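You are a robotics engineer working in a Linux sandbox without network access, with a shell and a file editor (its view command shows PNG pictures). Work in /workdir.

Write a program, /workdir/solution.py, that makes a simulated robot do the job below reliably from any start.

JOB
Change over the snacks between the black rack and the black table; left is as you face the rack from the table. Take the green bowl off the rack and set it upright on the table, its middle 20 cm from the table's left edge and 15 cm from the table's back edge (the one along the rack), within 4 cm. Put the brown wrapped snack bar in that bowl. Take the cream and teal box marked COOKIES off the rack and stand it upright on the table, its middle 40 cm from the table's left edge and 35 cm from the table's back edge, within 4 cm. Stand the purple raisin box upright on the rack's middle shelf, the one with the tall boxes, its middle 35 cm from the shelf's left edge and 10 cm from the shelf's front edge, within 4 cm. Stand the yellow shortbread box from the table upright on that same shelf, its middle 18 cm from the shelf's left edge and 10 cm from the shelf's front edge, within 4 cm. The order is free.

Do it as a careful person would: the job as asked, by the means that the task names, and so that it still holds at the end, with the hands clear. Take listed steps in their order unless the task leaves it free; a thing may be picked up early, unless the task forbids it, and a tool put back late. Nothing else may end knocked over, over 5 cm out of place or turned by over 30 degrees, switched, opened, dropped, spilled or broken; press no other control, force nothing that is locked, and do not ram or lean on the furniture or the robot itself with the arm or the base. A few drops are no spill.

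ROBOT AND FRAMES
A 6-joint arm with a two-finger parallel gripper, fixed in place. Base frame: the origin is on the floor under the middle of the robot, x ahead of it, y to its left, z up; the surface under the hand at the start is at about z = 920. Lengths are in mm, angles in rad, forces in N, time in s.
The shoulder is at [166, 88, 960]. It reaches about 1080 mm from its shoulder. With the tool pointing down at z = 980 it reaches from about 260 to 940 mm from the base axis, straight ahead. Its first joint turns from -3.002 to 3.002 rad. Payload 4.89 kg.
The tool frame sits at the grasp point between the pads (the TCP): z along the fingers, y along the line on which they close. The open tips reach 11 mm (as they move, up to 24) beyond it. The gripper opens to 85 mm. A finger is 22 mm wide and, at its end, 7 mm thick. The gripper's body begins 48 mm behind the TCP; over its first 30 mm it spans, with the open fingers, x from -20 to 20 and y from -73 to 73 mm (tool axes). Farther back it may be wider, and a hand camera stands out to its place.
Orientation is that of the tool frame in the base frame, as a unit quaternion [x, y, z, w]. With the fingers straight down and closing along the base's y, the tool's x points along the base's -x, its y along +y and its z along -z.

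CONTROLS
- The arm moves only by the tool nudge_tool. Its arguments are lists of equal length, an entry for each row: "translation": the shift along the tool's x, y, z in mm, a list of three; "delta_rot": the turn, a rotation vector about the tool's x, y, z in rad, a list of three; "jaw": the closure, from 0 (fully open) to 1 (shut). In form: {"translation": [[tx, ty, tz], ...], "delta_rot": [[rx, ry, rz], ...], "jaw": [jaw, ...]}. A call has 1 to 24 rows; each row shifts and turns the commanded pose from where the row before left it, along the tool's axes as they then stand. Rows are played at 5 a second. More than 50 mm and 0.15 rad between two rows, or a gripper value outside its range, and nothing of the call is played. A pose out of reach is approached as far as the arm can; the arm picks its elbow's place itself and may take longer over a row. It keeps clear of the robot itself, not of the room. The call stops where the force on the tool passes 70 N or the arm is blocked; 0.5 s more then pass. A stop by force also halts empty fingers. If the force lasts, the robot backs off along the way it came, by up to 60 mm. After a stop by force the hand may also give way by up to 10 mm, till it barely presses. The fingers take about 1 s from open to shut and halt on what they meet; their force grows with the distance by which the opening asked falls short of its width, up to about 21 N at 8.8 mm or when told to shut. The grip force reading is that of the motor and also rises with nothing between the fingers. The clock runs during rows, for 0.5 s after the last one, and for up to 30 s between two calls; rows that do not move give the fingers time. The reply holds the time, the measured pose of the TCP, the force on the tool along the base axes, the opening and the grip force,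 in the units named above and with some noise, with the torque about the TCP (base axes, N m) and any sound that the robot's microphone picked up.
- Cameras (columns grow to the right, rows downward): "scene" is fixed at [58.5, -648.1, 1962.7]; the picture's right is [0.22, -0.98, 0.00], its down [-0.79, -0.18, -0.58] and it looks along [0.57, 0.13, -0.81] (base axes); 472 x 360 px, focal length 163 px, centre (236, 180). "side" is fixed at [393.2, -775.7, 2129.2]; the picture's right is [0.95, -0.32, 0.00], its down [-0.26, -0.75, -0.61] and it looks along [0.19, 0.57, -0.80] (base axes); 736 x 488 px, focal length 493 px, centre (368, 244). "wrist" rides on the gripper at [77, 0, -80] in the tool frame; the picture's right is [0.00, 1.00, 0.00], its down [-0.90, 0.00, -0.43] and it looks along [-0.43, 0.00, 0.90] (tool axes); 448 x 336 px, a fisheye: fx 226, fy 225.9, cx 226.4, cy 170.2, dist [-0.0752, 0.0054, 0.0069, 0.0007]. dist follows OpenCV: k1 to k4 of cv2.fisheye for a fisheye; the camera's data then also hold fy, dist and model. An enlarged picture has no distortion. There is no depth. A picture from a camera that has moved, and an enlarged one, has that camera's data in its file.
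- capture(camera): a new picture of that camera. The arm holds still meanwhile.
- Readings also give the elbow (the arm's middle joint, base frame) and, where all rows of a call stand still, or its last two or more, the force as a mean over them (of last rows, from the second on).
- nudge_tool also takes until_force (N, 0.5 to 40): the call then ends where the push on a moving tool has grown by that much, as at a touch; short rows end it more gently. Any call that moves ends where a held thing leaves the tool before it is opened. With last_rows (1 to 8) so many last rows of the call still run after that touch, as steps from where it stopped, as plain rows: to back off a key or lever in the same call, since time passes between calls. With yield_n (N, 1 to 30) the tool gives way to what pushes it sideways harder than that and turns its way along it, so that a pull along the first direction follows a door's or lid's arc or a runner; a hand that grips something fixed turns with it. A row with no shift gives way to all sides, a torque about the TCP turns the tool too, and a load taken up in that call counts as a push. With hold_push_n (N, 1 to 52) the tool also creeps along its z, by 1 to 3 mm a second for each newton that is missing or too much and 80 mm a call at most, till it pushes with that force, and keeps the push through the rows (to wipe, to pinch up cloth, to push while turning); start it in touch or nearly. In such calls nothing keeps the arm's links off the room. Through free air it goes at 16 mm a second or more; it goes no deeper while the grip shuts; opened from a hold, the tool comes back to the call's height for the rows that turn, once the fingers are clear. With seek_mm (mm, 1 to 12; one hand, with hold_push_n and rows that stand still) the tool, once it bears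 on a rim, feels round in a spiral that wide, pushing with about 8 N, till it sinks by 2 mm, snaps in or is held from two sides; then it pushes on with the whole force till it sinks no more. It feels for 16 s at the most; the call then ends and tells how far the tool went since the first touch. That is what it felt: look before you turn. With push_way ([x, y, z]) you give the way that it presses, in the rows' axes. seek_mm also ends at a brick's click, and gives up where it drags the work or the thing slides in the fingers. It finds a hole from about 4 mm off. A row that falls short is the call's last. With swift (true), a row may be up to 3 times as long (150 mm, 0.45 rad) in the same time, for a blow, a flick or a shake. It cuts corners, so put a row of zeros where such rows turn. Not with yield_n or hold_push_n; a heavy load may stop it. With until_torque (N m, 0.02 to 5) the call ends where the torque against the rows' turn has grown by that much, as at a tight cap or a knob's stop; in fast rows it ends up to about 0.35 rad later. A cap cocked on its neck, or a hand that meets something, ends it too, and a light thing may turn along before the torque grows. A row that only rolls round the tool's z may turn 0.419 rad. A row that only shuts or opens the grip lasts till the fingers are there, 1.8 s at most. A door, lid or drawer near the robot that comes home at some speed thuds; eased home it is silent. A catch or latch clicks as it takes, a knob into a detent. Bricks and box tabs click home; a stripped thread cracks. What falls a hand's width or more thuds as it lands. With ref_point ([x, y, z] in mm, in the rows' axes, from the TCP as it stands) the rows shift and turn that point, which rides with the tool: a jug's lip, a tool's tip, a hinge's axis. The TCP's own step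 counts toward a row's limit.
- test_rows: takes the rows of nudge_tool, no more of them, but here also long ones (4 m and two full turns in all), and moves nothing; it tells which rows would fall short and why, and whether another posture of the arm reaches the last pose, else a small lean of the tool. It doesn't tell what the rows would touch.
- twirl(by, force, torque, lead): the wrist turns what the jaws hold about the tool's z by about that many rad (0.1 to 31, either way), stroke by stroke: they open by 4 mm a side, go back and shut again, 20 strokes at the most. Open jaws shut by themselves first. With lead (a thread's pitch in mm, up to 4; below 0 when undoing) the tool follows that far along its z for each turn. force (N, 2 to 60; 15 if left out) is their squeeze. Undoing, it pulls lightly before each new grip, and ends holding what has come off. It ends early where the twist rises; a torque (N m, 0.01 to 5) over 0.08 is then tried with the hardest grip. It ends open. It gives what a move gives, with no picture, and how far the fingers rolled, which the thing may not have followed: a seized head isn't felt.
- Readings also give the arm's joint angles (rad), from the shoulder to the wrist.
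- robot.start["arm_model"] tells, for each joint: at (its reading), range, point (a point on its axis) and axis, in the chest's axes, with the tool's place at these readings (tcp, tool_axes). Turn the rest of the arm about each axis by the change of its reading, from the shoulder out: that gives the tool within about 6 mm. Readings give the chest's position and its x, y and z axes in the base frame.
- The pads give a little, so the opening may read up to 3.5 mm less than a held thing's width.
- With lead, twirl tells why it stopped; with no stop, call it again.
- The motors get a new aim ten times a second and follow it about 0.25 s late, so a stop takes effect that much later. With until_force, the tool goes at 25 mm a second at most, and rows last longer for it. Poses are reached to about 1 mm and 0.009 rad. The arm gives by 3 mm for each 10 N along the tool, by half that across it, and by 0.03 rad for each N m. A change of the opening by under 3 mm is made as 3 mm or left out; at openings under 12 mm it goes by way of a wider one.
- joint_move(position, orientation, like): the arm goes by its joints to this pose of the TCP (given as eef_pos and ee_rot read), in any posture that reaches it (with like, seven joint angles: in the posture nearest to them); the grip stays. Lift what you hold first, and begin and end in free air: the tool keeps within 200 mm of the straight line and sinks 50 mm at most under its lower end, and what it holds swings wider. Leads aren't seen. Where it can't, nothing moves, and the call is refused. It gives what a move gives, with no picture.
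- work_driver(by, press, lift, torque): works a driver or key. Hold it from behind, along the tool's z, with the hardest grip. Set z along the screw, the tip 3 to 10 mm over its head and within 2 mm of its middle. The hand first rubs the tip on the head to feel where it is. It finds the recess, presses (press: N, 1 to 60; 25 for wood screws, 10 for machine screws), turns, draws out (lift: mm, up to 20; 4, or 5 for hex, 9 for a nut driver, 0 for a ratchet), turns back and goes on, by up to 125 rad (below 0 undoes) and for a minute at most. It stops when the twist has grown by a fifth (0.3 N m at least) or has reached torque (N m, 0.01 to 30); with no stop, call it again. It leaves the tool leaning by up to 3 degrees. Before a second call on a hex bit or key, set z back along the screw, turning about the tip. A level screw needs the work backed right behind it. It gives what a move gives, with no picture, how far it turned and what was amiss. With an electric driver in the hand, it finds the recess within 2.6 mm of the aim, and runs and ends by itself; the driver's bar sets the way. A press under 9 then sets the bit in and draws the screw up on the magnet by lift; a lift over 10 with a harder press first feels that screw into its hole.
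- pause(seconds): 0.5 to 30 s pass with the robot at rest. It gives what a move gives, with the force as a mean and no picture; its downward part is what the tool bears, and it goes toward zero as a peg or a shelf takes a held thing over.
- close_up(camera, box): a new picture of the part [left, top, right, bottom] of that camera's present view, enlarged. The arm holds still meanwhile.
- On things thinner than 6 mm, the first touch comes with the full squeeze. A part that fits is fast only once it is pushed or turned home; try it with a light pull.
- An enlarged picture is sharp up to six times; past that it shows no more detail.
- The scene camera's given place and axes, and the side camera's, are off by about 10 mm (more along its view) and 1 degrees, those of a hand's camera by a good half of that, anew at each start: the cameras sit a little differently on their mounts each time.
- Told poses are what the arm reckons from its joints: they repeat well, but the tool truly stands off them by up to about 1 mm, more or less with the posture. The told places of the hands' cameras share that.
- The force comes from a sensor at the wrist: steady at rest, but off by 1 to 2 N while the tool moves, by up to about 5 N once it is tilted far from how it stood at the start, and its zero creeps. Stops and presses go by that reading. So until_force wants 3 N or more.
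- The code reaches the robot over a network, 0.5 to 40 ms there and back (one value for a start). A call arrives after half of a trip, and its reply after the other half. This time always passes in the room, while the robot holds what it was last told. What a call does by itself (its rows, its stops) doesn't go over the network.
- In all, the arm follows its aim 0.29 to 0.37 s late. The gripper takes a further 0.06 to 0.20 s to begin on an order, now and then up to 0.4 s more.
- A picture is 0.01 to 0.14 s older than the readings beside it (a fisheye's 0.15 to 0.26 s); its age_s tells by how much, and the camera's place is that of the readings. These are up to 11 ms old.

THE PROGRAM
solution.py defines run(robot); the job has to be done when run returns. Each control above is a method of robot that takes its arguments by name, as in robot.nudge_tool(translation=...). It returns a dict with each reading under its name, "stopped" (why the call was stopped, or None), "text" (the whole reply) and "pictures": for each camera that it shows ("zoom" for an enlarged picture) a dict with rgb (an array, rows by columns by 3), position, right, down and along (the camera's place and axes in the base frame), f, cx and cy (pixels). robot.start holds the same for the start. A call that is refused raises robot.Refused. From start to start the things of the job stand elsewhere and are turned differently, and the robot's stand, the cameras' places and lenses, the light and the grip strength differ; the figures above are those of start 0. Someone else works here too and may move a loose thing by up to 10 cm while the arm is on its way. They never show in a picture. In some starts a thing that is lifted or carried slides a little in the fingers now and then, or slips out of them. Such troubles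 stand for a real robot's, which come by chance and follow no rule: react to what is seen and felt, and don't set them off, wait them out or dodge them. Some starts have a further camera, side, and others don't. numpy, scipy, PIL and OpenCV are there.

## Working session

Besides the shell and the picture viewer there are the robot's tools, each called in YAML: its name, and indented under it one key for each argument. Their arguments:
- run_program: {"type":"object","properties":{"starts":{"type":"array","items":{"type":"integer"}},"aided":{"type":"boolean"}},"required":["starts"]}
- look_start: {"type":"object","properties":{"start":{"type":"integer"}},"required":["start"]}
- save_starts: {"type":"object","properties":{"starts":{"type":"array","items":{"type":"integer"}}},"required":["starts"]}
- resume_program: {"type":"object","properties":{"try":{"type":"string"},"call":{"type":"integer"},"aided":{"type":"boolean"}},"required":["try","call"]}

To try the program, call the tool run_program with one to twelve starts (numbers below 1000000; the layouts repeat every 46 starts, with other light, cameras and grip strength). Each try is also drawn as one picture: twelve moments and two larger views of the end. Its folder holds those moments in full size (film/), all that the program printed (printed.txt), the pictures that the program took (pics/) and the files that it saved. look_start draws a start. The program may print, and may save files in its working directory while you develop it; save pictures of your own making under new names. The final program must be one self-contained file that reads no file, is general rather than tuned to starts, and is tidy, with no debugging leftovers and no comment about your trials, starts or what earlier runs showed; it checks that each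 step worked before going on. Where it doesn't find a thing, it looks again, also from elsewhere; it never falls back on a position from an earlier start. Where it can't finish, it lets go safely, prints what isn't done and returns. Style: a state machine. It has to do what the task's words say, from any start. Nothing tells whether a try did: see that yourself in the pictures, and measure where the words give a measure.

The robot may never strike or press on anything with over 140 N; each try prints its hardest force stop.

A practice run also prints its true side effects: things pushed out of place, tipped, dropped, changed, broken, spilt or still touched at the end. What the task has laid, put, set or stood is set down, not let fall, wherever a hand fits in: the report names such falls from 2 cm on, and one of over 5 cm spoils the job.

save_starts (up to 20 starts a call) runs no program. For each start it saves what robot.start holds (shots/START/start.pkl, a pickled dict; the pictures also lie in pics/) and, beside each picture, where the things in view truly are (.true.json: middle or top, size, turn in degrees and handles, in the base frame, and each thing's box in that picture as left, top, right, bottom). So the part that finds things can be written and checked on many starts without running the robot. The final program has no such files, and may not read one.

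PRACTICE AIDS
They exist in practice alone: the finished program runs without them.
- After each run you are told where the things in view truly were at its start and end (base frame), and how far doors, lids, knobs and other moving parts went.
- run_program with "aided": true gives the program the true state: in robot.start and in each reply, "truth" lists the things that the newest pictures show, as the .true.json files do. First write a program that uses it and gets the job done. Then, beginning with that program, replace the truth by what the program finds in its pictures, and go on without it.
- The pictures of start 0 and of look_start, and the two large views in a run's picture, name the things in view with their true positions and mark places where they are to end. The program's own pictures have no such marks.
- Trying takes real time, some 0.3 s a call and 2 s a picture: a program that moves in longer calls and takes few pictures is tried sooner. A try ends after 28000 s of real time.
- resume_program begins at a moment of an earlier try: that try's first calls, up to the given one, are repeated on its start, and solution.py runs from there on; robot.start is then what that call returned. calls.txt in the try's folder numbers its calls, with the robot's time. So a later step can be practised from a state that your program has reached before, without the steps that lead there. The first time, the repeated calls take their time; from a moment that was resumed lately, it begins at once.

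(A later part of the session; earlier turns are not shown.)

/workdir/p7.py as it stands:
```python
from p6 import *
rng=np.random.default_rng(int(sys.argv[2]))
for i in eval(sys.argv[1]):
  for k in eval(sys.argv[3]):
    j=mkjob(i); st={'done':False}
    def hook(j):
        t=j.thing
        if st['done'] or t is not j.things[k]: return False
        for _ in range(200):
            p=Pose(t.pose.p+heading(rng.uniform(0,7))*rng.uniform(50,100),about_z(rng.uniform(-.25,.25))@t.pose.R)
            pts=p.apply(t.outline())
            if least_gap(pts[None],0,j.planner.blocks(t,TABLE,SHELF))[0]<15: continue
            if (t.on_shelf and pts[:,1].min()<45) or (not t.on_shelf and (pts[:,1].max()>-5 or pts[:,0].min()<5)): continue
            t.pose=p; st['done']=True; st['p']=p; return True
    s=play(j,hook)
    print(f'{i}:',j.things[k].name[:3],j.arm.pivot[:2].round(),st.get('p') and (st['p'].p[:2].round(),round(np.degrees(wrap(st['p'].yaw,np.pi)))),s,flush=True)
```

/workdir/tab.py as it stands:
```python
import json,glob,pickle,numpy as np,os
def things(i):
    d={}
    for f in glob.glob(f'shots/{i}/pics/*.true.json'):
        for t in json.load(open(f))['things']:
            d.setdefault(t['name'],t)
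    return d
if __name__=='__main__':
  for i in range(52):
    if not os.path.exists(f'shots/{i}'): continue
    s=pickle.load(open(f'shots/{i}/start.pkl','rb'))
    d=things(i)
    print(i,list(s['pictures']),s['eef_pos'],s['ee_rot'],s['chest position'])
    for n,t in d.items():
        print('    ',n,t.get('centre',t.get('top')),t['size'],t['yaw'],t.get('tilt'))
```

```bash
cd /workdir && cat src/20_motion.py; grep -c . p7a.txt; grep STUCK p7a.txt; pgrep -af p7.py
```

```text
# ----------------------------------------------------------------------------
# Paths
# ----------------------------------------------------------------------------
class Trouble(Exception):
    """A step did not work out; the job looks again and goes on from what it sees."""


class Space:
    """What a move has to keep clear of, with the hand as it is for that move."""

    def __init__(self, arm, blocks, opening, load=None, load_blocks=None):
        self.arm, self.blocks, self.opening, self.load, self.load_blocks = arm, blocks, opening, load, load_blocks

    def gaps(self, q):
        return self.arm.clearance(q, self.opening, self.blocks, self.load, self.load_blocks)

    def gaps_at(self, tools):
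        return self.gaps(self.arm.inverse(tools))

    def straight(self, a, b):
        """Joint angles along the straight way between two tool poses, or None."""
        steps = max(np.linalg.norm(b.p - a.p) / 8, np.linalg.norm(rotvec(b.R @ a.R.T)) / 0.025)
        path = self.arm.inverse(a.towards(b, np.linspace(0, 1, int(steps) + 2)))
        return path if np.abs(np.diff(path, axis=0)).max() < 0.2 else None

    @staticmethod
    def by_joints(a, b):
        return np.linspace(a, b, int(np.abs((b - a) * JOINT_LEVERS).sum() / 14) + 2)

    def _passable(self, q, ends, margin):
        """True for postures that keep the margin, which shrinks near the route's ends to what there is."""
        wanted = np.full(len(q), margin)
        for end, gap in zip(*ends):
            wanted = np.minimum(wanted, gap - 2 + 0.04 * np.abs((q - end) * JOINT_LEVERS).sum(1))
        fine = self.arm.within_range(q) | (np.abs(q - ends[0][0]).max(1) < 0.3)
        if self.load is not None:
            fine &= self._carried_well(self.arm.forward(q), self.arm.forward(ends[0]))
        fine[fine] = self.gaps(q[fine]) >= wanted[fine]
        return fine

    def _carried_well(self, tools, ends):
        """True where the load leans no more than at the route's ends, and is not out over the floor."""
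        leans = np.arccos(np.clip(tools.R[:, 2] @ ends.R[:, 2].T, -1, 1)).sum(1)
        middle = self.load.mean(0, keepdims=True)
        left = min(ends.apply(middle)[:, 0, 0].min() - 10, 70)
        return (leans < np.arccos(np.clip(ends.R[0, 2] @ ends.R[1, 2], -1, 1)) + 0.24) & (tools.apply(middle)[:, 0, 0] > left)

    def _leg(self, a, b, ends, margin):
        """A clear way from a to b by the joints or in a straight line, or None."""
        for way in (lambda: self.by_joints(a, b), lambda: self.straight(self.arm.forward(a), self.arm.forward(b))):
            path = way()
            if path is not None and np.abs(path[[0, -1]] - [a, b]).max() < 0.05:
                if self._passable(path[::5], ends, margin).all() and self._passable(path, ends, margin).all():
                    return path
        return None

    def _stations(self, start, goal, count, rng):
        """Postures to pass through: round both ends, and between them."""
        a, b = self.arm.forward(start), self.arm.forward(goal)
        share = np.clip(rng.uniform(-0.4, 1.4, count), 0, 1)
        tools = a.towards(b, share)
        spread = rng.uniform(0.1, 1, (count, 1))
        offset = rng.normal([0, -110, 20], [150, 130, 110], (count, 3)) * spread
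        turn = rng.normal(0, 1.1, count) * spread[:, 0] ** 1.5
        turn[::5] = rng.uniform(-np.pi, np.pi, len(turn[::5]))
        q = self.arm.inverse(Pose(tools.p + offset, about_z(turn) @ tools.R))
        if self.load is None:
            blend = start + share[:, None] * (goal - start) + rng.normal(0, 0.45, (count, 6)) * spread
            folded = blend.copy()
            folded[:, 1:4] = FOLDED[1:4] + rng.normal(0, 0.3, (count, 3))
            q = np.concatenate([q, blend, folded[::2]])
        return rng.permutation(q[self.arm.within_range(q)])

    def _chain(self, nodes, ends, margin):
        """A chain of clear legs from the first node to the second by way of neighbours, or None."""
        cost = cdist(nodes * JOINT_LEVERS, nodes * JOINT_LEVERS)
        rank = cost.argsort(1).argsort(1)
        rank[:2] //= 4
        i, j = np.nonzero(np.triu(np.minimum(rank, rank.T) <= 12, 1))
        clear = self._passable((nodes[i] + nodes[j]) / 2, ends, margin)
        graph, checked = np.zeros_like(cost), set()
        graph[i[clear], j[clear]] = cost[i[clear], j[clear]]
        for _ in range(120):
            before = dijkstra(graph, directed=False, indices=1, return_predecessors=True)[1]
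            if before[0] < 0:
                break
            chain = [0]
            while chain[-1] != 1:
                chain.append(before[chain[-1]])
            for i, j in zip(chain, chain[1:]):
                if (i, j) not in checked and self._leg(nodes[i], nodes[j], ends, margin) is None:
                    graph[i, j] = graph[j, i] = 0
                    break
                checked.add((i, j))
            else:
                return nodes[chain]
        return None

    def route(self, start, goal, margin=24.0):
        """A short, clear path between two postures, or None."""
        ends = np.array([start, goal]), self.gaps(np.array([start, goal]))
        direct = self._leg(start, goal, ends, margin)
        if direct is not None:
            return direct
        rng = np.random.default_rng(1)
        for count, margin in ((150, margin), (500, margin * 0.75), (1000, margin * 0.5)):
            stations = self._stations(start, goal, count * 6, rng)[:count * 4]
            chain = self._chain(np.concatenate([ends[0], stations[self._passable(stations, ends, margin)][:count]]),
                                ends, margin)
            if chain is not None:
                return self._cut_short(chain, ends, margin)
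        return None

    def _cut_short(self, chain, ends, margin):
        legs, at = [], 0
        while at < len(chain) - 1:
            for ahead in range(len(chain) - 1, at, -1):
                leg = self._leg(chain[at], chain[ahead], ends, margin)
                if leg is not None:
                    legs.append(leg)
                    at = ahead
                    break
        return np.concatenate(legs)


class Driver:
    """Sends moves to the robot and keeps its last reading, in the arm's working frame."""

    def __init__(self, robot):
        self.robot, self.reading, self.arm = robot, robot.start, Arm(robot.start)
        self.jaw, self.give = 0.0, None

    @property
    def tool(self):
        return self.arm.base * Pose(self.reading["eef_pos"], Rotation.from_quat(self.reading["ee_rot"]).as_matrix())

    @property
    def joints(self):
        return np.delete(np.array(self.reading["joint angles"], float), 2)

    @property
    def opening(self):
        return self.reading["opening"]

    @property
    def grip(self):
        return self.reading["grasp_force"]

    @property
    def force(self):
        return self.arm.base.R @ self.reading["wrist_force"]

    def play(self, tools, jaws=None, **options):
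        """Goes through up to 24 tool poses; tells why the call was stopped, if it was."""
        now = self.tool
        before = Pose(np.concatenate([[now.p], tools.p[:-1]]), np.concatenate([[now.R], tools.R[:-1]]))
        steps = before.inverse() * tools
        jaws = np.full(len(tools.p), self.jaw) if jaws is None else np.asarray(jaws, float)
        self.reading = self.robot.nudge_tool(translation=steps.p.tolist(), delta_rot=rotvec(steps.R).tolist(),
                                             jaw=jaws.tolist(), **options)
        self.jaw = float(jaws[-1])
        return self.reading["stopped"]

    def rest(self):
        """Lets the arm and its readings settle."""
        self.reading = self.robot.pause(seconds=0.5)

    def set_opening(self, opening, rows=1):
        """Moves the fingers, gently if there are several rows for it."""
        jaw = float(np.clip(1 - opening / FULL_OPENING, 0, 1))
        for _ in range(3):
            ramp = np.linspace(np.clip(1 - self.opening / FULL_OPENING, 0, 1), jaw, rows + 1)[1:]
            if not self.play(self.tool.towards(self.tool, np.zeros(rows + 2)), [*ramp, jaw, jaw]):
                break

    def gauge_grip(self):
        """Learns how far the fingers give for each newton, from the force with which they shut on nothing."""
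        self.set_opening(0)
        self.give = 5.7 / np.clip(self.grip, 12, 60) + 0.1
        self.set_opening(FULL_OPENING)

    def squeeze(self, touch, force):
        """Shuts the fingers with a given force on a thing that they touch at a given opening."""
        for _ in range(3):
            asked = touch - force * self.give
            self.set_opening(touch + 4.5)
            self.set_opening(asked)
            if abs(self.grip - force) < 0.35 * force or self.grip < 1.5:
                break
            touch = asked + self.grip * self.give

    def line(self, tool, step, **options):
        """Goes straight to a tool pose, by about step mm a row."""
        start = self.tool
        rows = int(max(np.linalg.norm(tool.p - start.p), 250 * np.linalg.norm(rotvec(tool.R @ start.R.T))) / step) + 1
        for part in np.array_split(np.arange(1, rows + 1), (rows + 23) // 24):
            stopped = self.play(start.towards(tool, part / rows), **options)
            if stopped:
                return stopped
        return None

    def follow(self, path, pace):
        """Plays a path of postures with soft starts and ends; pace is a share of the top speed."""
        tools = self.arm.forward(path)
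        shifts = np.linalg.norm(np.diff(tools.p, axis=0), axis=1)
        turns = np.linalg.norm(rotvec(tools.R[1:] @ np.swapaxes(tools.R[:-1], 1, 2)), axis=1)
        effort = np.maximum.reduce([shifts / 44, turns / 0.13, np.abs(np.diff(path, axis=0)).max(1) / 0.15])
        along = np.concatenate([[0], np.cumsum(effort / np.broadcast_to(pace, len(path))[1:] + 1e-9)])
        calls = int(along[-1] / 20.5) + 1
        for call in range(calls):
            length = along[-1] / calls
            rows = int(np.ceil(length)) + 3
            speed = np.minimum(np.minimum(np.arange(1, rows + 1), np.arange(rows, 0, -1)) / 4, 1)
            marks = length * (call + np.cumsum(speed) / speed.sum())
            leg = self.arm.forward(np.stack([np.interp(marks, along, column) for column in path.T], 1))
            stopped = self.play(leg) or self.short_of(leg[-1])
            if stopped:
                if "held thing" not in stopped:
                    self.note_stuck(path)
                return stopped
        return None

    def short_of(self, tool):
        error = self.tool.inverse() * tool
        return "the arm fell short" if np.linalg.norm(error.p) > 12 or np.linalg.norm(rotvec(error.R)) > 0.07 else None

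    def note_stuck(self, path):
        """Marks the posture just ahead on a path, so that later plans keep away from it."""
        away = np.abs((path - self.joints) * JOINT_LEVERS).sum(1)
        here = np.argmin(away)
        self.arm.stuck_at.append(path[here + np.argmin(np.abs(away[here:] - 100))])
197
12: coo [-287. -357.] (array([574., 149.]), -74)  [gre 37 d45] <coo moved> [sho 40 d50 h52 D20] [rai 11 d24 h52 D50] [sna 15 d75] STUCK ['cookie box'] 34s
18: coo [-287. -458.] (array([519., 204.]), -35)  [gre 18 d62] <coo moved> [sho 31 d30 h52 D40] [rai 10 d15 h52 D50] [sna 7 d90] STUCK ['cookie box'] 38s
21: coo [-287. -359.] (array([551., 147.]), -53)  [gre 20 d62] <coo moved> [sho 31 d30 h52 D40] [rai 11 d24 h52 D50] [sna 6 d90] STUCK ['cookie box'] 50s
35: coo [-330. -340.] (array([547., 224.]), -87)  [gre 31 d52] <coo moved> [sho 33 sk-8 d30 h52 D40] [rai 22 sk-16 d27 h52 D50] [sna 14 d75] STUCK ['cookie box'] 24s
```

```bash
cd /workdir && cat src/30_plan.py
```

```text
# ----------------------------------------------------------------------------
# Grips, places and viewpoints
# ----------------------------------------------------------------------------
class Options:
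    """Equally long stacks of candidates that are filtered and sorted together."""

    def __init__(self, **stacks):
        self.__dict__.update(stacks)

    def __getitem__(self, index):
        return Options(**{name: stack[index] for name, stack in vars(self).items()})

    def __len__(self):
        return len(self.cost)

    def cheapest_first(self):
        return self[np.argsort(self.cost, kind="stable")[:np.isfinite(self.cost).sum()]]


def crowding(gap, least, ample):
    """A cost that grows as a gap shrinks from ample to least, and forbids less."""
    with np.errstate(invalid="ignore"):
        return np.where(gap >= least, 30 * np.clip((ample - gap) / (ample - least), 0, 1) ** 2, np.inf)


def hand_gap(tools, opening, block):
    balls = hand_balls(opening)
    return (block.distance(tools.apply(balls[:, :3])) - balls[:, 3]).min(-1)


def box_grips(thing):
    """Grips across the thickness of a box that stands on a narrow side.

    A grip is: tool (where the fingers close), way_in (their direction), hold (the thing in the tool
    frame once they have closed) and cost. A skewed grip turns the box as the fingers close.
    """
    pose = thing.pose
    lengthwise = np.cross(pose.R[:, 1], UP)
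    if np.linalg.norm(lengthwise) < 0.9:
        return None
    length, height = np.abs(unit(lengthwise) @ pose.R) @ thing.size, np.abs(pose.R[2]) @ thing.size
    end, skew, dip, roll, inset, depth = grid(
        [0, np.pi], rad([0, -8, 8, -16, 16, -24, 24]), rad(np.r_[12:30:3, 30:76:5]), [0, np.pi],
        [18, 24, 32, 42, 56, length / 2], [12, 20, 30, 40, 50])
    azimuth = np.arctan2(lengthwise[1], lengthwise[0]) + end
    point = pose.p - heading(azimuth) * (length / 2 - inset)[:, None] + UP * (height / 2 - depth)[:, None]
    tool, square = Pose(point, aim(azimuth + skew, dip, roll)), Pose(point, aim(azimuth, dip, roll))
    lever = np.abs(length / 2 - inset - 5 * np.cos(dip))
    bite = depth + tip_reach(thing.width) * np.sin(dip) + 11 * np.cos(dip)
    cost = 0.008 * lever ** 2 + 0.04 * np.degrees(skew) ** 2 + 2 * (roll > 0)
    cost += np.interp(bite, [20, 42, 60], [84, 18, 0])
    cost += crowding(np.minimum(hand_gap(tool, FULL_OPENING, thing.block()), 99), 5, 10)
    knuckles = square.apply(vec(0, 0, -28) + np.outer([-11, 11], [1, 0, 0]))
    cost[(palm_gap(square, thing) < 5) | (thing.block().distance(knuckles).min(1) < 0)] = np.inf
    way_in = unit(tool.R[..., 2] * [1, 1, 0.25 if thing.on_shelf else 1])
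    return Options(tool=tool, way_in=way_in, hold=square.inverse() * pose, cost=cost)


def palm_gap(tools, thing):
    """The gap between a gripped thing and the hand, fingers aside."""
    balls = hand_balls(thing.width)
    balls = balls[balls[:, 2] < -50]
    return (thing.block().distance(tools.apply(balls[:, :3])) - balls[:, 3]).min(-1)


def box_pinches(thing):
    """Slanted pinches low on an end of an upright box, for one that offers no square grip."""
    pose, (length, thickness, height) = thing.pose, thing.size
    end, skew, dip, roll, level = grid([0, np.pi], rad(np.arange(-57.5, 58, 2.5)), rad(np.arange(5, 33, 2.5)),
                                       [0, np.pi], [0.36, 0.5, 0.68])
    azimuth, slant, side = pose.yaw + end, np.abs(skew), np.where(skew >= 0, 1, -1)[:, None]
    corner = pose.p - heading(azimuth) * length / 2 + heading(azimuth + np.pi / 2) * side * thickness / 2
    cover = np.clip((FULL_OPENING - 10 - thickness / np.cos(slant)) / np.maximum(np.tan(slant), 1e-3), 5, 30)
    across = np.minimum((thickness / np.cos(slant) + cover * np.tan(slant)) / 2, 39)
    way_in = heading(azimuth + skew)
    rise = UP * (height * (level - 0.5))[:, None]
    point = corner + way_in * (cover - 11)[:, None] - heading(azimuth + skew + np.pi / 2) * side * across[:, None]
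    square = Pose(pose.p - heading(azimuth) * (length / 2 - 20 + 12 * slant[:, None]) + rise, aim(azimuth, dip, roll))
    cost = np.degrees(slant) + 0.15 * np.maximum(np.degrees(slant) - 42, 0) ** 2 + 12 * level
    return Options(tool=Pose(point + rise, aim(azimuth + skew, dip, roll)), way_in=way_in,
                   hold=square.inverse() * pose, cost=cost)


def box_strokes(thing):
    """Strokes of the shut fingers that catch the far corner of a box's end and swing that end forward."""
    pose, (length, thickness, height) = thing.pose, thing.size
    end, skew, dip, roll, level, cover = grid([0, np.pi], rad(np.arange(-76, 77, 2.5)), rad(np.arange(5, 33, 2.5)),
                                              rad([0, 90, 180, 270]), [35, 48, 62], [12, 18, 26])
    azimuth, side = pose.yaw + end, np.sign(skew)
    corner = pose.p - heading(azimuth) * length / 2 + heading(azimuth + side * np.pi / 2) * thickness / 2
    way_in = heading(azimuth + skew)
    tips = corner + way_in * cover[:, None] + heading(azimuth + skew + side * np.pi / 2) * 19
    tool = Pose(tips + UP * (level - height / 2)[:, None], aim(azimuth + skew, dip, roll)).backed(tip_reach(0 * dip))
    cost = np.degrees(np.abs(skew)) + 0.1 * level - cover + 12 * np.cos(roll) ** 2
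    cost[(hand_gap(tool, 0, thing.block()) < 3) | (np.abs(skew) < rad(35))] = np.inf
    return Options(tool=tool, way_in=way_in, pull=heading(azimuth - side * rad(70)) * 85, cost=cost)


def bar_grips(bar):
    """Grips from above on the middle of the bar."""
    if abs(bar.pose.R[2, 1]) > 0.5:
        return None
    end, skew, dip, slide = grid([0, np.pi], rad([0, -10, 10, -20, 20, -30, 30]),
                                 rad([45, 55, 65, 75, 90, 105, 115, 125]), [0, -15, 15, -28, 28])
    azimuth = bar.pose.yaw + end
    axes, square = aim(azimuth + skew, dip, 0), aim(azimuth, dip, 0)
    tips = bar.pose.p + bar.pose.R[:, 0] * slide[:, None] + UP * (11 * np.abs(np.cos(dip)) - 6)[:, None]
    point = tips - axes[..., 2] * tip_reach(bar.width)
    cost = 0.3 * np.abs(np.degrees(dip) - 90) + 0.05 * np.degrees(skew) ** 2 + 0.6 * np.abs(slide)
    return Options(tool=Pose(point, axes), way_in=axes[..., 2], hold=Pose(point, square).inverse() * bar.pose, cost=cost)


def bowl_grips(bowl):
    """Grips on the bowl's wall, one finger inside and one outside; the wall swings parallel to them."""
    if not bowl.upright:
        return None
    azimuth, dip, roll = grid(rad(np.arange(0, 360, 5)), rad(np.arange(28, 63, 3.4)), [np.pi / 2, -np.pi / 2])
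    wall = bowl.pose.p - heading(azimuth) * 62 + UP * (36 - bowl.size[2] / 2)
    tool = Pose(wall, aim(azimuth, dip, roll)).backed(9 + 0 * dip)
    square = Pose(wall, aim(azimuth, Bowl.WALL_SLOPE, roll)).backed(9 + 0 * dip)
    return Options(tool=tool, way_in=tool.R[..., 2], hold=square.inverse() * bowl.pose,
                   cost=0.03 * np.degrees(Bowl.WALL_SLOPE - dip) ** 2)


class Planner:
    def __init__(self, driver, things):
        self.driver, self.arm, self.things = driver, driver.arm, things
        self.bowl, self.bar = things[0], things[-1]

    def blocks(self, *but):
        """All that is in the room, but for the given things and blocks."""
        if self.bowl in but and self.bowl.contains(self.bar.pose):
            but += (self.bar,)
        return ([block for block in FURNITURE if block not in but]
                + [thing.whereabouts() for thing in self.things if thing not in but])

    def space(self, opening, *but):
        return Space(self.arm, self.blocks(*but), opening)

    def carrying(self, thing, hold, *load_may_touch, sag=0.0):
        """The space for the hand with a thing in it, which may have slid down in the fingers by sag."""
        outline = thing.outline()
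        outline[outline[:, 2] < 0] -= UP * sag
        return Space(self.arm, self.blocks(thing), thing.width, hold.apply(outline), self.blocks(thing, *load_may_touch))

    def grips(self, thing, pinch=False):
        """The grips that the arm can make, best first, each with a pose before it and one after it."""
        maker = box_pinches if pinch else {Bowl: bowl_grips, Bar: bar_grips, Box: box_grips}[type(thing)]
        grips = maker(thing)
        if grips is None:
            return []
        grips = grips.cheapest_first()
        opening = thing.open_to
        grips.before = grips.tool.shifted(-grips.way_in * thing.run_up)
        grips.cost += crowding(self.space(opening, thing, TABLE).gaps_at(grips.tool), 5, 18)
        grips.cost[hand_gap(grips.tool, opening, TABLE) < 3] = np.inf
        if thing is self.bowl and thing.contains(self.bar.pose):
            grips.cost += 3 * crowding(hand_gap(grips.tool, opening, self.bar.block()), -20, 15)
        grips.cost[Space(self.arm, [TABLE], opening).gaps_at(grips.tool.shifted(UP * 10)) < 12] = np.inf
        grips = grips.cheapest_first()
        grips.cost += crowding(self.space(opening).gaps_at(grips.before), 7, 20)
        grips.cost += self.strain(self.arm.inverse(grips.tool))
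        return grips.cheapest_first()

    def strain(self, q):
        """A cost for postures with little room to move on."""
        to_stop = np.minimum(q - self.arm.low, self.arm.high - q).min(1)
        cost = crowding(q[:, 2], 0.14, 0.5) + crowding(to_stop, 0.04, 0.15) + crowding(np.sin(q[:, 4]), 0.25, 0.4)
        folded = np.fmax([-0.5 - q[:, 1], q[:, 2] - 2.4, (q[:, 4] - 2.35) * np.sin(q[:, 5]) ** 2], 0)
        return cost / 3 + 40 * folded.sum(0)

    def lift_off(self, thing, tool, hold, low=False):
        """The pose to which a gripped thing is first raised."""
        support = SHELF if thing.on_shelf else TABLE
        space = self.carrying(thing, hold, support, *([self.bowl] if isinstance(thing, Bar) else []))
        rise, back = grid([10] if low else [10, 16, 24, 32, 42, 52], [0, 12, 25, 45])
        tools = Pose(tool.p + UP * rise[:, None] + unit((self.arm.pivot - tool.p) * [1, 1, 0]) * back[:, None],
                     np.tile(tool.R, (len(rise), 1, 1)))
        q = self.arm.inverse(tools)
        cost = crowding(space.gaps(q), 2, 22) + self.strain(q) - 0.5 * rise + 0.15 * back
        return tools[np.argmin(cost)] if np.isfinite(cost).any() else None

    def way_out(self, thing):
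        """A pose straight back from the thing that the hand is at, reached without nearing anything else."""
        tool, space = self.driver.tool, self.space(thing.open_to, thing)
        back = -tool.R[:, 2]
        for distance in (90, 55, 25):
            for way in (back + 0.3 * UP, back, back * [1, 1, 0.3], back * [1, 1, 0], UP):
                goal = tool.shifted(unit(way) * distance)
                path = space.straight(tool, goal)
                if path is not None and space.gaps(path).min() > min(space.gaps(path[0])[0] - 1, 8):
                    return goal
        return None

    def goal_poses(self, thing):
        """Poses in which the thing has reached its goal, and what each costs."""
        if isinstance(thing, Bar):
            yaw = rad(np.arange(0, 360, 15))
            places = self.bowl.pose.p + UP * 19 - heading(yaw) * 8
            return Pose(places, about_z(yaw) @ rotation([0, rad(20), 0])), 0 * yaw
        yaw, dx, dy = grid(rad(np.arange(0, 360, 10)), [0, -13, 13], [0, -13, 13])
        return thing.standing_at(thing.goal + np.stack([dx, dy, 0 * dx], 1), yaw), np.hypot(dx, dy) * 1.2

    def places(self, thing, hold, poses, cost, joints, low=False, swung=None):
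        """Of the poses for a held thing, those that the arm can set it down in and draw back from.

        A thing that hangs in a swung hold first touches with its lowest edge, and is then rolled into the given hold.
        """
        support, swung = SHELF if poses.p[0, 2] > SHELF_Z else TABLE, swung or hold
        touched = [self.bowl] if isinstance(thing, Bar) else []
        places = Options(pose=poses, tool=poses * hold.inverse(), cost=cost.copy(), index=np.arange(len(cost)))
        q = self.arm.inverse(places.tool)
        places.cost += self.strain(q) + 0.008 * np.linalg.norm((q - joints) * JOINT_LEVERS, axis=1)
        places = places.cheapest_first()
        opening = thing.release_to
        down = Space(self.arm, self.blocks(thing, *touched), opening, hold.apply(thing.outline()),
                     self.blocks(thing, support, *touched))
        places.cost += crowding(down.gaps_at(places.tool), 6, 24)
        places = places.cheapest_first()
        corners = (places.tool * swung).apply(thing.corners())
        lowest = np.arange(len(places)), np.argmin(corners[..., 2], 1)
        places.edge = places.pose.apply(thing.corners())[lowest]
        places.touch = places.tool.shifted(places.edge - corners[lowest])
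        rises = vec(10) if low else vec(90, 52, 26) if support is TABLE and isinstance(thing, Box) else vec(52, 40, 26)
        raised = self.carrying(thing, swung, support)
        costs = [crowding(raised.gaps_at(places.touch.shifted(UP * rise)), 7, 20) + 8 * i for i, rise in enumerate(rises)]
        places.above = places.touch.shifted(np.outer(rises[np.argmin(costs, 0)], UP))
        places.cost += np.min(costs, 0)
        way_out = places.tool.R[..., 2] * [1, 1, 0.3 if support is SHELF and not isinstance(thing, Bowl) else 1]
        places.after = places.tool.shifted(-unit(way_out) * 70)
        places.cost += crowding(self.space(opening, thing).gaps_at(places.after), 7, 20)
        return places.cheapest_first()

    def carry_route(self, thing, hold, start, place, low=False):
        goal = self.arm.inverse(place.above)[0]
        if low:
            return self.carrying(thing, hold, SHELF).route(start, goal, 12)
        for sag in (24, 0):
            path = self.carrying(thing, hold, sag=sag).route(start, goal, 22)
            if path is not None:
                return path
        return None

    def transfer(self, thing, poses, cost, pinch=False):
        """The best way to take the thing to one of the poses, or None."""
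        grips = self.grips(thing, pinch)
        if not len(grips):
            return None
        kinds = np.c_[grips.tool.R[:, 2], np.sign(grips.hold.R[:, 2, 0]) * isinstance(thing, Box)]
        for detail in (kinds, np.c_[kinds, np.round(grips.hold.p / 25)]):
            firsts = np.sort(np.unique(np.round(detail, 2), axis=0, return_index=True)[1])
            for total, grip, place in self.pairs(thing, grips[firsts[:150]], poses, cost, pinch):
                raised = self.lift_off(thing, grip.tool, grip.hold, pinch)
                if raised is None:
                    continue
                if self.carry_route(thing, grip.hold, self.arm.inverse(raised)[0], place, pinch) is None:
                    continue
                path = self.space(thing.open_to).route(self.driver.joints, self.arm.inverse(grip.before)[0])
                if path is not None:
                    return SimpleNamespace(grip=grip, path=path, poses=poses, pose_cost=cost, low=pinch, place=place,
                                           cost=total, troubles=0, watched=8 * (isinstance(thing, Box) and not pinch))
        return None

    def stroke(self, thing):
        """The best way to swing round a box that the fingers cannot take as it stands, or None."""
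        strokes = box_strokes(thing).cheapest_first()
        strokes.cost += self.strain(self.arm.inverse(strokes.tool))
        strokes.before = strokes.tool.shifted(-strokes.way_in * thing.run_up)
        for name, space in (("tool", self.space(0, thing)), ("before", self.space(FULL_OPENING, thing))):
            for share in (0, 1):
                strokes = strokes.cheapest_first()
                strokes.cost += crowding(space.gaps_at(getattr(strokes, name).shifted(share * strokes.pull)), 6, 18)
        strokes = strokes.cheapest_first()
        for stroke in (strokes[i] for i in range(min(len(strokes), 3))):
            path = self.space(FULL_OPENING).route(self.driver.joints, self.arm.inverse(stroke.before)[0])
            if path is not None:
                return SimpleNamespace(stroke=stroke, grip=None, path=path)
        return None

    def pairs(self, thing, grips, poses, cost, low, count=3):
        """The few best pairs of a grip and a place, by the sum of their costs."""
        pairs = []
        for i in range(len(grips)):
            grip = grips[i]
            if len(pairs) == count and grip.cost + cost.min() + 6 > pairs[-1][0]:
                break
            places = self.places(thing, grip.hold, poses, cost, self.arm.inverse(grip.tool)[0], low)
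            if len(places):
                pairs = sorted(pairs + [(grip.cost + places.cost[0], grip, places[0])], key=lambda p: p[0])[:count]
        return pairs

    def parking_poses(self, thing, top, swung=False):
        """Poses on a top from which it is easy to take the thing on; a fallen or swung one may be stood on an end."""
        if top == SHELF_Z:
            x, y, turn = grid(np.arange(300, 520, 35), [135, 160], rad(np.arange(0, 360, 10)))
        else:
            x, y, turn = grid(np.arange(200, 620, 80), np.arange(-600, -140, 90), rad(np.arange(0, 360, 20)))
        places = np.stack([x, y, 0 * x + top], 1)
        offset = places - self.arm.pivot
        bearing = np.arctan2(offset[:, 1], offset[:, 0])
        facing = wrap(turn - (rad(72) if top == SHELF_Z else bearing), np.pi)
        cost = 0.03 * np.degrees(facing) ** 2 + 0.1 * np.abs(np.hypot(offset[:, 0], offset[:, 1]) - 650)
        way = np.linalg.norm((places - thing.pose.p)[:, :2], axis=1)
        cost += 0.03 * way + 80 * (thing.upright and top == TABLE_Z) * (way < 30)
        if top == TABLE_Z:
            for other in self.things:
                if other is not thing and other.goal is not None and other.goal[2] == top:
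                    cost[np.linalg.norm(places - other.goal, axis=1) < 190] = np.inf
        if isinstance(thing, Box) and top != thing.goal[2]:
            cost += np.minimum(self.onward_cost(thing, thing.standing_at(places, turn), cost), 150)
        pitch, index = grid([0] if thing.upright and not swung else [0, np.pi / 2, -np.pi / 2], np.argsort(cost)[:250])
        index = index.astype(int)
        axes = about_z(turn[index]) @ rotation(np.outer(pitch, [0, 1, 0]))
        top_away = (axes[..., 2] * heading(bearing[index])).sum(1)
        poses = Pose(places[index] + np.outer(np.abs(axes[:, 2]) @ thing.size / 2, UP), axes)
        return poses, cost[index] + 50 * np.abs(pitch) + 20 * top_away

    def onward_cost(self, box, poses, cost):
        """What it would cost to take a box on to its goal from each of the upright poses whose cost is finite."""
        model, best, joints = copy(box), np.full(len(cost), np.inf), self.driver.joints
        model.pose = box.standing_at(box.goal, 0)
        grips = box_grips(model).cheapest_first()
        for i in np.unique(np.round(grips.hold.R[:, :, 0], 2), axis=0, return_index=True)[1]:
            goals = self.places(box, grips.hold[i], *self.goal_poses(box), joints)
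            if len(goals):
                here = self.places(box, grips.hold[i], poses, np.where(cost < np.inf, grips.cost[i], np.inf), joints)
                best[here.index] = np.minimum(best[here.index], here.cost + goals.cost[0])
        return best - min(best.min(), 150)

    def viewpoints(self, target, distance, space, hidden, least, taken, side=None):
        """Postures, best first, from which the hand camera sees a point freely and unlike in the views taken."""
        azimuth, dip, roll, scale, aside = grid(rad(np.arange(-150, 180, 15)), rad(np.arange(0, 116, 11.5)),
                                                rad([0, 80, -80, 165, -165]), [0.8, 1, 1.25, 1.55], [-0.3, -0.1])
        axes = aim(azimuth, dip, roll)
        sight = unit(axes @ CAMERA_ON_HAND.R[:, 2] + (axes @ CAMERA_ON_HAND.R[:, 1]) * aside[:, None])
        eye = target - sight * (distance * scale)[:, None]
        q = self.arm.inverse(Pose(eye - axes @ CAMERA_ON_HAND.p, axes))
        cost = (self.strain(q) + 50 * np.abs(np.log(scale)) + 0.7 * np.degrees(np.arccos(-sight[:, 2]))
                + 0.015 * np.linalg.norm((q - self.driver.joints) * JOINT_LEVERS, axis=1))
        cost += 25 * (target[2] > SHELF_Z) * (1 - unit(sight[:, :2])[:, 1]) + (0 if side is None else 90 * sight @ side)
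        for view in taken:
            cost += 40 * np.clip(1 - np.linalg.norm(eye - view.camera.p, axis=1) / (0.45 * distance), 0, 1)
            cost += 12 * np.clip(axes[..., 1] @ view.camera.R[:, 0], 0, 1)
        views = Options(q=q, eye=eye, cost=cost).cheapest_first()
        ray = views.eye[:, None] + np.linspace(0, 0.8, 16)[:, None] * (target - views.eye)[:, None]
        unsure = [thing for thing in self.things if thing.pose is None or thing.doubt]
        views.cost += crowding(least_gap(ray, 0, self.blocks(*hidden, *unsure)), 15, 50)
        views = views.cheapest_first()[:2500]
        views.cost += crowding(space.gaps(views.q), least, FAR_ENOUGH) / 2
        return views.cheapest_first()
```

```bash
cd /workdir && ls runs | tail -5; ls runs/058* | head -30; ls -d runs/058*/*257* ; cat runs/058*/*257*/printed.txt | head -30; cat runs/058*/*257*/calls.txt | head -30
```

```text
058_start261
058_start262
058_start263
058_start264
058_start265
runs/058_start254:
calls.txt
film
film.png
log.pkl
notes.txt
pics
printed.txt
solution.py

runs/058_start255:
calls.txt
film
film.png
log.pkl
notes.txt
pics
printed.txt
solution.py

runs/058_start256:
calls.txt
film
film.png
log.pkl
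notes.txt
pics
printed.txt
solution.py
ls: cannot access 'runs/058*/*257*': No such file or directory
cat: 'runs/058*/*257*/printed.txt': No such file or directory
cat: 'runs/058*/*257*/calls.txt': No such file or directory
```

```bash
cd /workdir && cat offl.py; cat p6.py; cat p7.py; cat dev_tail.py; cat ed.py
```

```text
import glob,pickle,time,sys
def load_src(upto='99'):
    return ''.join(open(f).read() for f in sorted(glob.glob('/workdir/src/*.py')) if f.split('/')[-1][:2]<=upto)
exec(compile(load_src(),'all','exec'))
from tab import things as _things
np.set_printoptions(suppress=True,precision=2,linewidth=170)
TN={'green bowl':'bowl'}
def true_room(i):
    T=_things(i%46)['black table']; return Pose(vec(*T['top'][:2],0),about_z(rad(T['yaw'])))*Pose([-737.2,414.5,0])
class FakeRobot:
    def __init__(s,i): s.start=pickle.load(open(f'/workdir/shots/{i}/start.pkl','rb'))
def setup(i):
    d=Driver(FakeRobot(i%46)); base=true_room(i).inverse(); d.arm.stand_in(base); th=job_things(); tr=_things(i%46)
    for t in th: r=tr[TN.get(t.name,t.name)]; t.pose=base*Pose(r['centre'],about_z(rad(r['yaw'])))
    return d,th,Planner(d,th)
def setq(d,q):
    d.reading=dict(d.reading); d.reading['joint angles']=np.insert(q,2,0)
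def desc(tool):
    z=tool.R[:,2]; return f'az{np.degrees(np.arctan2(z[1],z[0])):.0f} dip{np.degrees(np.arcsin(-z[2])):.0f} cam{tool.R[2,0]:.1f}'
from offl import *
def mkjob(i):
    j=Job(FakeRobot(i%46)); base=true_room(i).inverse(); j.arm.stand_in(base); tr=offl_things(i%46)
    for t in j.things: r=tr[TN.get(t.name,t.name)]; t.pose=base*Pose(r['centre'],about_z(rad(r['yaw'])))
    j.update=lambda *a: None
    q=FOLDED.copy(); q[0]=max(-j.arm.base.yaw-.2,-1.3); setq(j.driver,q); return j
from tab import things as offl_things
def play(j,hook=None):
    s=''; t0=time.time()
    for n in range(14):
        if j.choose().__name__!='approach': break
        t,p=j.thing,j.plan
        if hook and hook(j): s+=f' <{t.name[:3]} moved>'; continue
        if p.grip is None:
            k=p.stroke; sg=np.sign(np.cross(k.tool.p-t.pose.p,k.pull)[2]); piv=t.pose.p+unit((t.pose.p-k.tool.p)*[1,1,0])*30
            t.pose=Pose(piv+unit(k.pull)*10,about_z(sg*rad(28)))*t.pose.shifted(-piv); setq(j.driver,j.arm.inverse(k.before.shifted(k.pull))[0])
            s+=f' [STROKE {k.cost:.0f} {desc(k.tool)} h{k.tool.p[2]-SHELF_Z:.0f}]'; continue
        sk=np.degrees(wrap(np.arctan2(p.grip.tool.R[1,1],p.grip.tool.R[0,1])-t.pose.yaw-np.pi/2,np.pi))
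        x=(f' sk{sk:.0f}' if 'bowl' not in t.name and abs(sk)>1 else '')+f' d{np.degrees(np.arcsin(-p.grip.tool.R[2,2])):.0f}' +(f' h{p.place.above.p[2]-p.place.tool.p[2]:.0f}' if p.place.pose.p[2]>1200 else '')+(f' D{t.pose.p[2]+t.size[2]/2-p.grip.tool.p[2]:.0f}' if 'box' in t.name else '')
        t.pose=p.place.pose; setq(j.driver,j.arm.inverse(p.place.after)[0])
        tag='PINCH' if p.low else '' if j.is_done(t) else 'PARK'
        s+=f" [{t.name[:3]}{tag} {p.cost:.0f}{x}]"
    und=[t.name for t in j.things if not j.is_done(t)]
    return s+(f' STUCK {und}' if und else '')+f' {time.time()-t0:.0f}s'
if __name__=='__main__':
    for i in eval(sys.argv[1]): print(f'{i}:'+play(mkjob(i)),flush=True)
from p6 import *
rng=np.random.default_rng(int(sys.argv[2]))
for i in eval(sys.argv[1]):
  for k in eval(sys.argv[3]):
    j=mkjob(i); st={'done':False}
    def hook(j):
        t=j.thing
        if st['done'] or t is not j.things[k]: return False
        for _ in range(200):
            p=Pose(t.pose.p+heading(rng.uniform(0,7))*rng.uniform(50,100),about_z(rng.uniform(-.25,.25))@t.pose.R)
            pts=p.apply(t.outline())
            if least_gap(pts[None],0,j.planner.blocks(t,TABLE,SHELF))[0]<15: continue
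            if (t.on_shelf and pts[:,1].min()<45) or (not t.on_shelf and (pts[:,1].max()>-5 or pts[:,0].min()<5)): continue
            t.pose=p; st['done']=True; st['p']=p; return True
    s=play(j,hook)
    print(f'{i}:',j.things[k].name[:3],j.arm.pivot[:2].round(),st.get('p') and (st['p'].p[:2].round(),round(np.degrees(wrap(st['p'].yaw,np.pi)))),s,flush=True)


WEAK={}
def run(robot):
    import time,traceback,pickle,inspect
    np.set_printoptions(suppress=True,precision=1,linewidth=200)
    TN={'green bowl':'bowl'}; j=Job(robot); t0=time.time(); E=j.eyes; d=j.driver; tr={}; LOG=[]; TXT=[]; S={}
    def note(*a): TXT.append('[%.0f] '%d.reading['t']+' '.join(str(x) for x in a))
    def say(*a): print(*a); note(*a)
    aided='truth' in robot.start
    def upd(truth):
        for t in truth or []:
            if 'centre' in t and not(t['name']=='bowl' and t['centre'][2]>1580): tr[t['name']]=t
    base=None
    if aided:
        T=[t for t in robot.start['truth'] if t['name']=='black table'][0]; upd(robot.start['truth'])
        base=(Pose(vec(*T['top'][:2],0),about_z(rad(T['yaw'])))*Pose([-737.2,414.5,0])).inverse()
    LOG.append(dict(start=robot.start,base=base and (base.p,base.R)))
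    def err(thing,pose):
        t=tr.get(TN.get(thing.name,thing.name))
        if t is None or pose is None: return None
        q=j.arm.base*Pose(t['centre'],about_z(rad(t['yaw'])))
        return vec(*((pose.p-q.p)@q.R)[:2],0 if isinstance(thing,Bowl) else np.degrees(wrap(pose.yaw-q.yaw,np.pi)))
    cap=robot.capture
    class R:
        Refused=robot.Refused
        def __getattr__(s,k): return getattr(robot,k)
        def capture(s,**k):
            r=cap(**k); upd(r.get('truth'))
            LOG.append(dict(pic=r['pictures']['wrist'],truth=r.get('truth'),alltruth=dict(tr),reading={k:x for k,x in d.reading.items() if k not in('pictures','truth','text')},state=S.get('s'),thing=j.thing and j.thing.name,hold=j.hold and (j.hold.p,j.hold.R),
              caller=[f.function for f in inspect.stack()[2:6]],poses={t.name:t.pose and (t.pose.p,t.pose.R) for t in j.things},mybase=(j.arm.base.p,j.arm.base.R),mount=E.mount))
            return r
    d.robot=R()
    def hook(obj,name,after):
        f=getattr(obj,name)
        def g(*a,**k):
            if obj is j and not a: S['s']=name if name in STATES else S.get('s')
            try: r=f(*a,**k)
            except Trouble: raise
            except Exception:
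                if name in STATES: traceback.print_exc()
                raise
            after(r,*a,**k); return r
        g.__name__=name; setattr(obj,name,g)
    STATES='find_room survey choose approach swing_round take lift carry roll_upright set_down release recover inspect give_up finish'.split()
    def st(name):
        def after(n):
            if name=='choose' and n.__name__=='approach' and j.plan.grip is None: say('  STROKE',j.thing.pose.p,np.degrees(j.thing.pose.yaw).round(),j.plan.stroke.tool.p,j.plan.stroke.tool.R.round(2).tolist())
            elif name=='choose' and n.__name__=='approach':
                z=j.plan.grip.tool.R[:,2]; note(f'PLAN {j.thing.name} az{np.degrees(np.arctan2(z[1],z[0])):.0f} dip{np.degrees(np.arcsin(-z[2])):.0f} cam{j.plan.grip.tool.R[2,0]:.1f} cost{j.plan.grip.cost:.0f} low{j.plan.low} to {j.plan.place.pose.p.round()}')
            if name=='roll_upright': say('  rolled',(j.place.touch.p-j.place.tool.p).round(),'left',(d.tool.p-j.place.tool.p).round(),d.force,d.reading['stopped'] and d.reading['stopped'][:50])
            if name=='take':
                note('took',d.opening,d.grip,'give %.2f'%d.give)
                if j.thing.name in WEAK and not j.plan.low: j.thing.grip_force=13.
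                if not WEAK and j.thing.grip_force and abs(d.grip-j.thing.grip_force)>5: say('  grip',j.thing.name,d.grip,d.opening)
            if name=='set_down':
                dz=d.tool.p[2]-j.place.tool.p[2]; note('down dz %.1f'%dz,d.force,d.opening,d.grip)
                if abs(dz)>12: say('  down',j.thing.name,'dz %.0f'%dz)
        return after
    for n in STATES: hook(j,n,st(n))
    def a_tune(fit,*a):
        e=base and (j.arm.base*base.inverse()); S['room']=e and vec(*(e.apply(vec(300,-150,0)[None])[0]-[300,-150,0])[:2],np.degrees(e.yaw))
        note('tune',len(E.first_views),'fit %.2f'%fit,'mount',E.mount,'roomerr',S['room'])
        if fit<(0.75 if len(E.first_views)<6 else .92) or (e and np.abs(S['room']).max()>(25 if len(E.first_views)<6 else 6)): say('  tune',len(E.first_views),'fit %.2f'%fit,S['room'])
    hook(E,'fit_table',a_tune)
    ref=Finder.refine
    def refine(s,*a,**k):
        r=ref(s,*a,**k); S.setdefault('m',[]).append((r[1],r[0])); return r
    Finder.refine=refine
    def a_search(r,thing,views,places):
        M=S.pop('m'); m=max([x[0] for x in M if x[1] is r[0]] or [x[0] for x in M]); e=err(thing,r[0])
        t=('search',len(LOG)-1,thing.name,len(views),'merit %.2f'%m,r[0] and r[0].p.round(),r[0] and 'yaw %.0f tilt %.0f'%(np.degrees(r[0].yaw),np.degrees(r[0].tilt)),'err',e)
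        (say if not r[1] or (e is not None and np.abs(e).max()>(7 if len(views)==2 else 15)) else note)(' ',*t)
    hook(E,'search',a_search)
    hook(E,'follow',lambda r,thing,*a: (note if r is thing.pose and np.abs(err(thing,r) if aided else 0).max()<12 else say)('  follow',len(LOG)-1,thing.name,'same' if r is thing.pose else r and (r.p-thing.pose.p).round(),'err',err(thing,thing.pose)))
    hook(E,'misses',lambda r,thing,*a: r and say('  misses',len(LOG)-1,thing.name,err(thing,thing.pose)))
    def a_play(r,tools,jaws=None,**o):
        tx=d.reading['text']
        if 'leant' in tx or 'thud' in tx: say('  TEXT',S.get('s'),[l for l in tx.split('\n') if 'leant' in l or 'thud' in l])
        if (r and not o) or (not r and np.linalg.norm(d.tool.p-tools.p[-1])>6): say('  PLAY',S.get('s'),str(r)[:60],d.tool.p,'aim',tools.p[-1],'' if r else (d.joints.round(2).tolist(),d.reading['text'][-300:]))
    hook(d,'play',a_play)
    def a_hand(r,box,gripped,hold):
        t=tr.get(box.name); ex=''; LOG[-1]['inhand']=(gripped.p,gripped.R)
        e=d.tool*r; dc=np.linalg.norm(r.apply(box.corners())-hold.apply(box.corners()),axis=1).max()
        if t: c=j.arm.base.apply(vec(*t['centre'])[None])[0]; ex=('err',((e.p-c)@d.tool.R).round(),'true tilt',t.get('tilt',0))
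        (note if dc<17 and (not t or np.linalg.norm(e.p-c)<14) else say)('   inhand',len(LOG)-1,S.get('s'),box.name[:5],'dc %.0f'%dc,(r.p-hold.p).round(),'tilt %.0f'%np.degrees(e.tilt),*ex)
    hook(E,'in_hand',a_hand)
    hook(E,'way_up',lambda r,box,views: say('  way_up',len(LOG)-1,box.name,len(views),r,'tilt %.0f'%np.degrees(box.pose.tilt)))
    for t in j.things: t.grip_force=WEAK.get(t.name,t.grip_force)
    hook(d,'set_opening',lambda r,o,**k: S.get('s')=='take' and note('   ask %.1f'%o,d.opening,d.grip))
    try: j.run()
    except Exception: traceback.print_exc()
    print('t %.0f real %.0f pics %d'%(d.reading['t'],time.time()-t0,len(LOG)),'room',S.get('room'))
    LOG[0]['final']=(j.arm.base.p,j.arm.base.R,E.mount)
    pickle.dump(LOG,open('log.pkl','wb')); open('notes.txt','w').write('\n'.join(TXT)+'\n')
def sub(f,a,b):
    f='/workdir/src/'+f; s=open(f).read(); assert s.count(a)==1,(f,a,s.count(a)); open(f,'w').write(s.replace(a,b))
def between(f,a,b,new):
    f='/workdir/src/'+f; s=open(f).read(); i=s.index(a); j=s.index(b,i); open(f,'w').write(s[:i]+new+s[j:])
```

```bash
cd /workdir && cat runs/058_start257/printed.txt | cut -c1-400 | head -30; cat runs/058_start257/calls.txt | cut -c1-200| head -30
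```

```text
  PLAY find_room None [ 161.3  204.4 1330.9] aim [ 146.3  197.4 1282.3] ([0.48, -0.59, 1.47, 0.96, 1.57, 0.48], "-104.0, 1313.1]\nout of reach, approached as far as the arm can: row 19 (row 19: the arm would meet the robot's body; short by 7.0 mm and 0.0 rad)\njoints allow a turn about the tool's z of: [2.443, 0.0]\nchest position: [-0.1, 0.0, 960.0]\nchest axes: [[1.0, 0.0, 0.0], [0.0, 1.0, 0.0],
find_room: the arm fell short
  PLAY find_room None [ 161.3  204.4 1331. ] aim [ 146.3  197.4 1282.3] ([0.48, -0.59, 1.47, 0.96, 1.57, 0.48], ", -104.0, 1313.1]\nout of reach, approached as far as the arm can: row 1 (row 1: the arm would meet the robot's body; short by 3.0 mm and 0.0 rad)\njoints allow a turn about the tool's z of: [2.443, 0.0]\nchest position: [-0.1, 0.0, 960.0]\nchest axes: [[1.0, 0.0, 0.0], [0.0, 1.0, 0.0],
find_room: the arm fell short
  PLAY find_room None [ 161.3  204.4 1331. ] aim [ 146.3  197.4 1282.3] ([0.48, -0.59, 1.47, 0.96, 1.57, 0.49], ", -104.0, 1313.1]\nout of reach, approached as far as the arm can: row 1 (row 1: the arm would meet the robot's body; short by 3.0 mm and 0.0 rad)\njoints allow a turn about the tool's z of: [2.443, 0.0]\nchest position: [-0.1, 0.0, 960.0]\nchest axes: [[1.0, 0.0, 0.0], [0.0, 1.0, 0.0],
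find_room: the arm fell short
Not done: green bowl, cookie box, shortbread box, raisin box, snack bar
t 20 real 11 pics 1 room None
1 2.3 s nudge_tool
2 4.7 s nudge_tool
3 9.1 s nudge_tool
4 11.6 s nudge_tool
5 14.0 s nudge_tool
6 14.8 s nudge_tool
7 17.0 s nudge_tool
8 19.4 s nudge_tool
9 20.2 s nudge_tool
```

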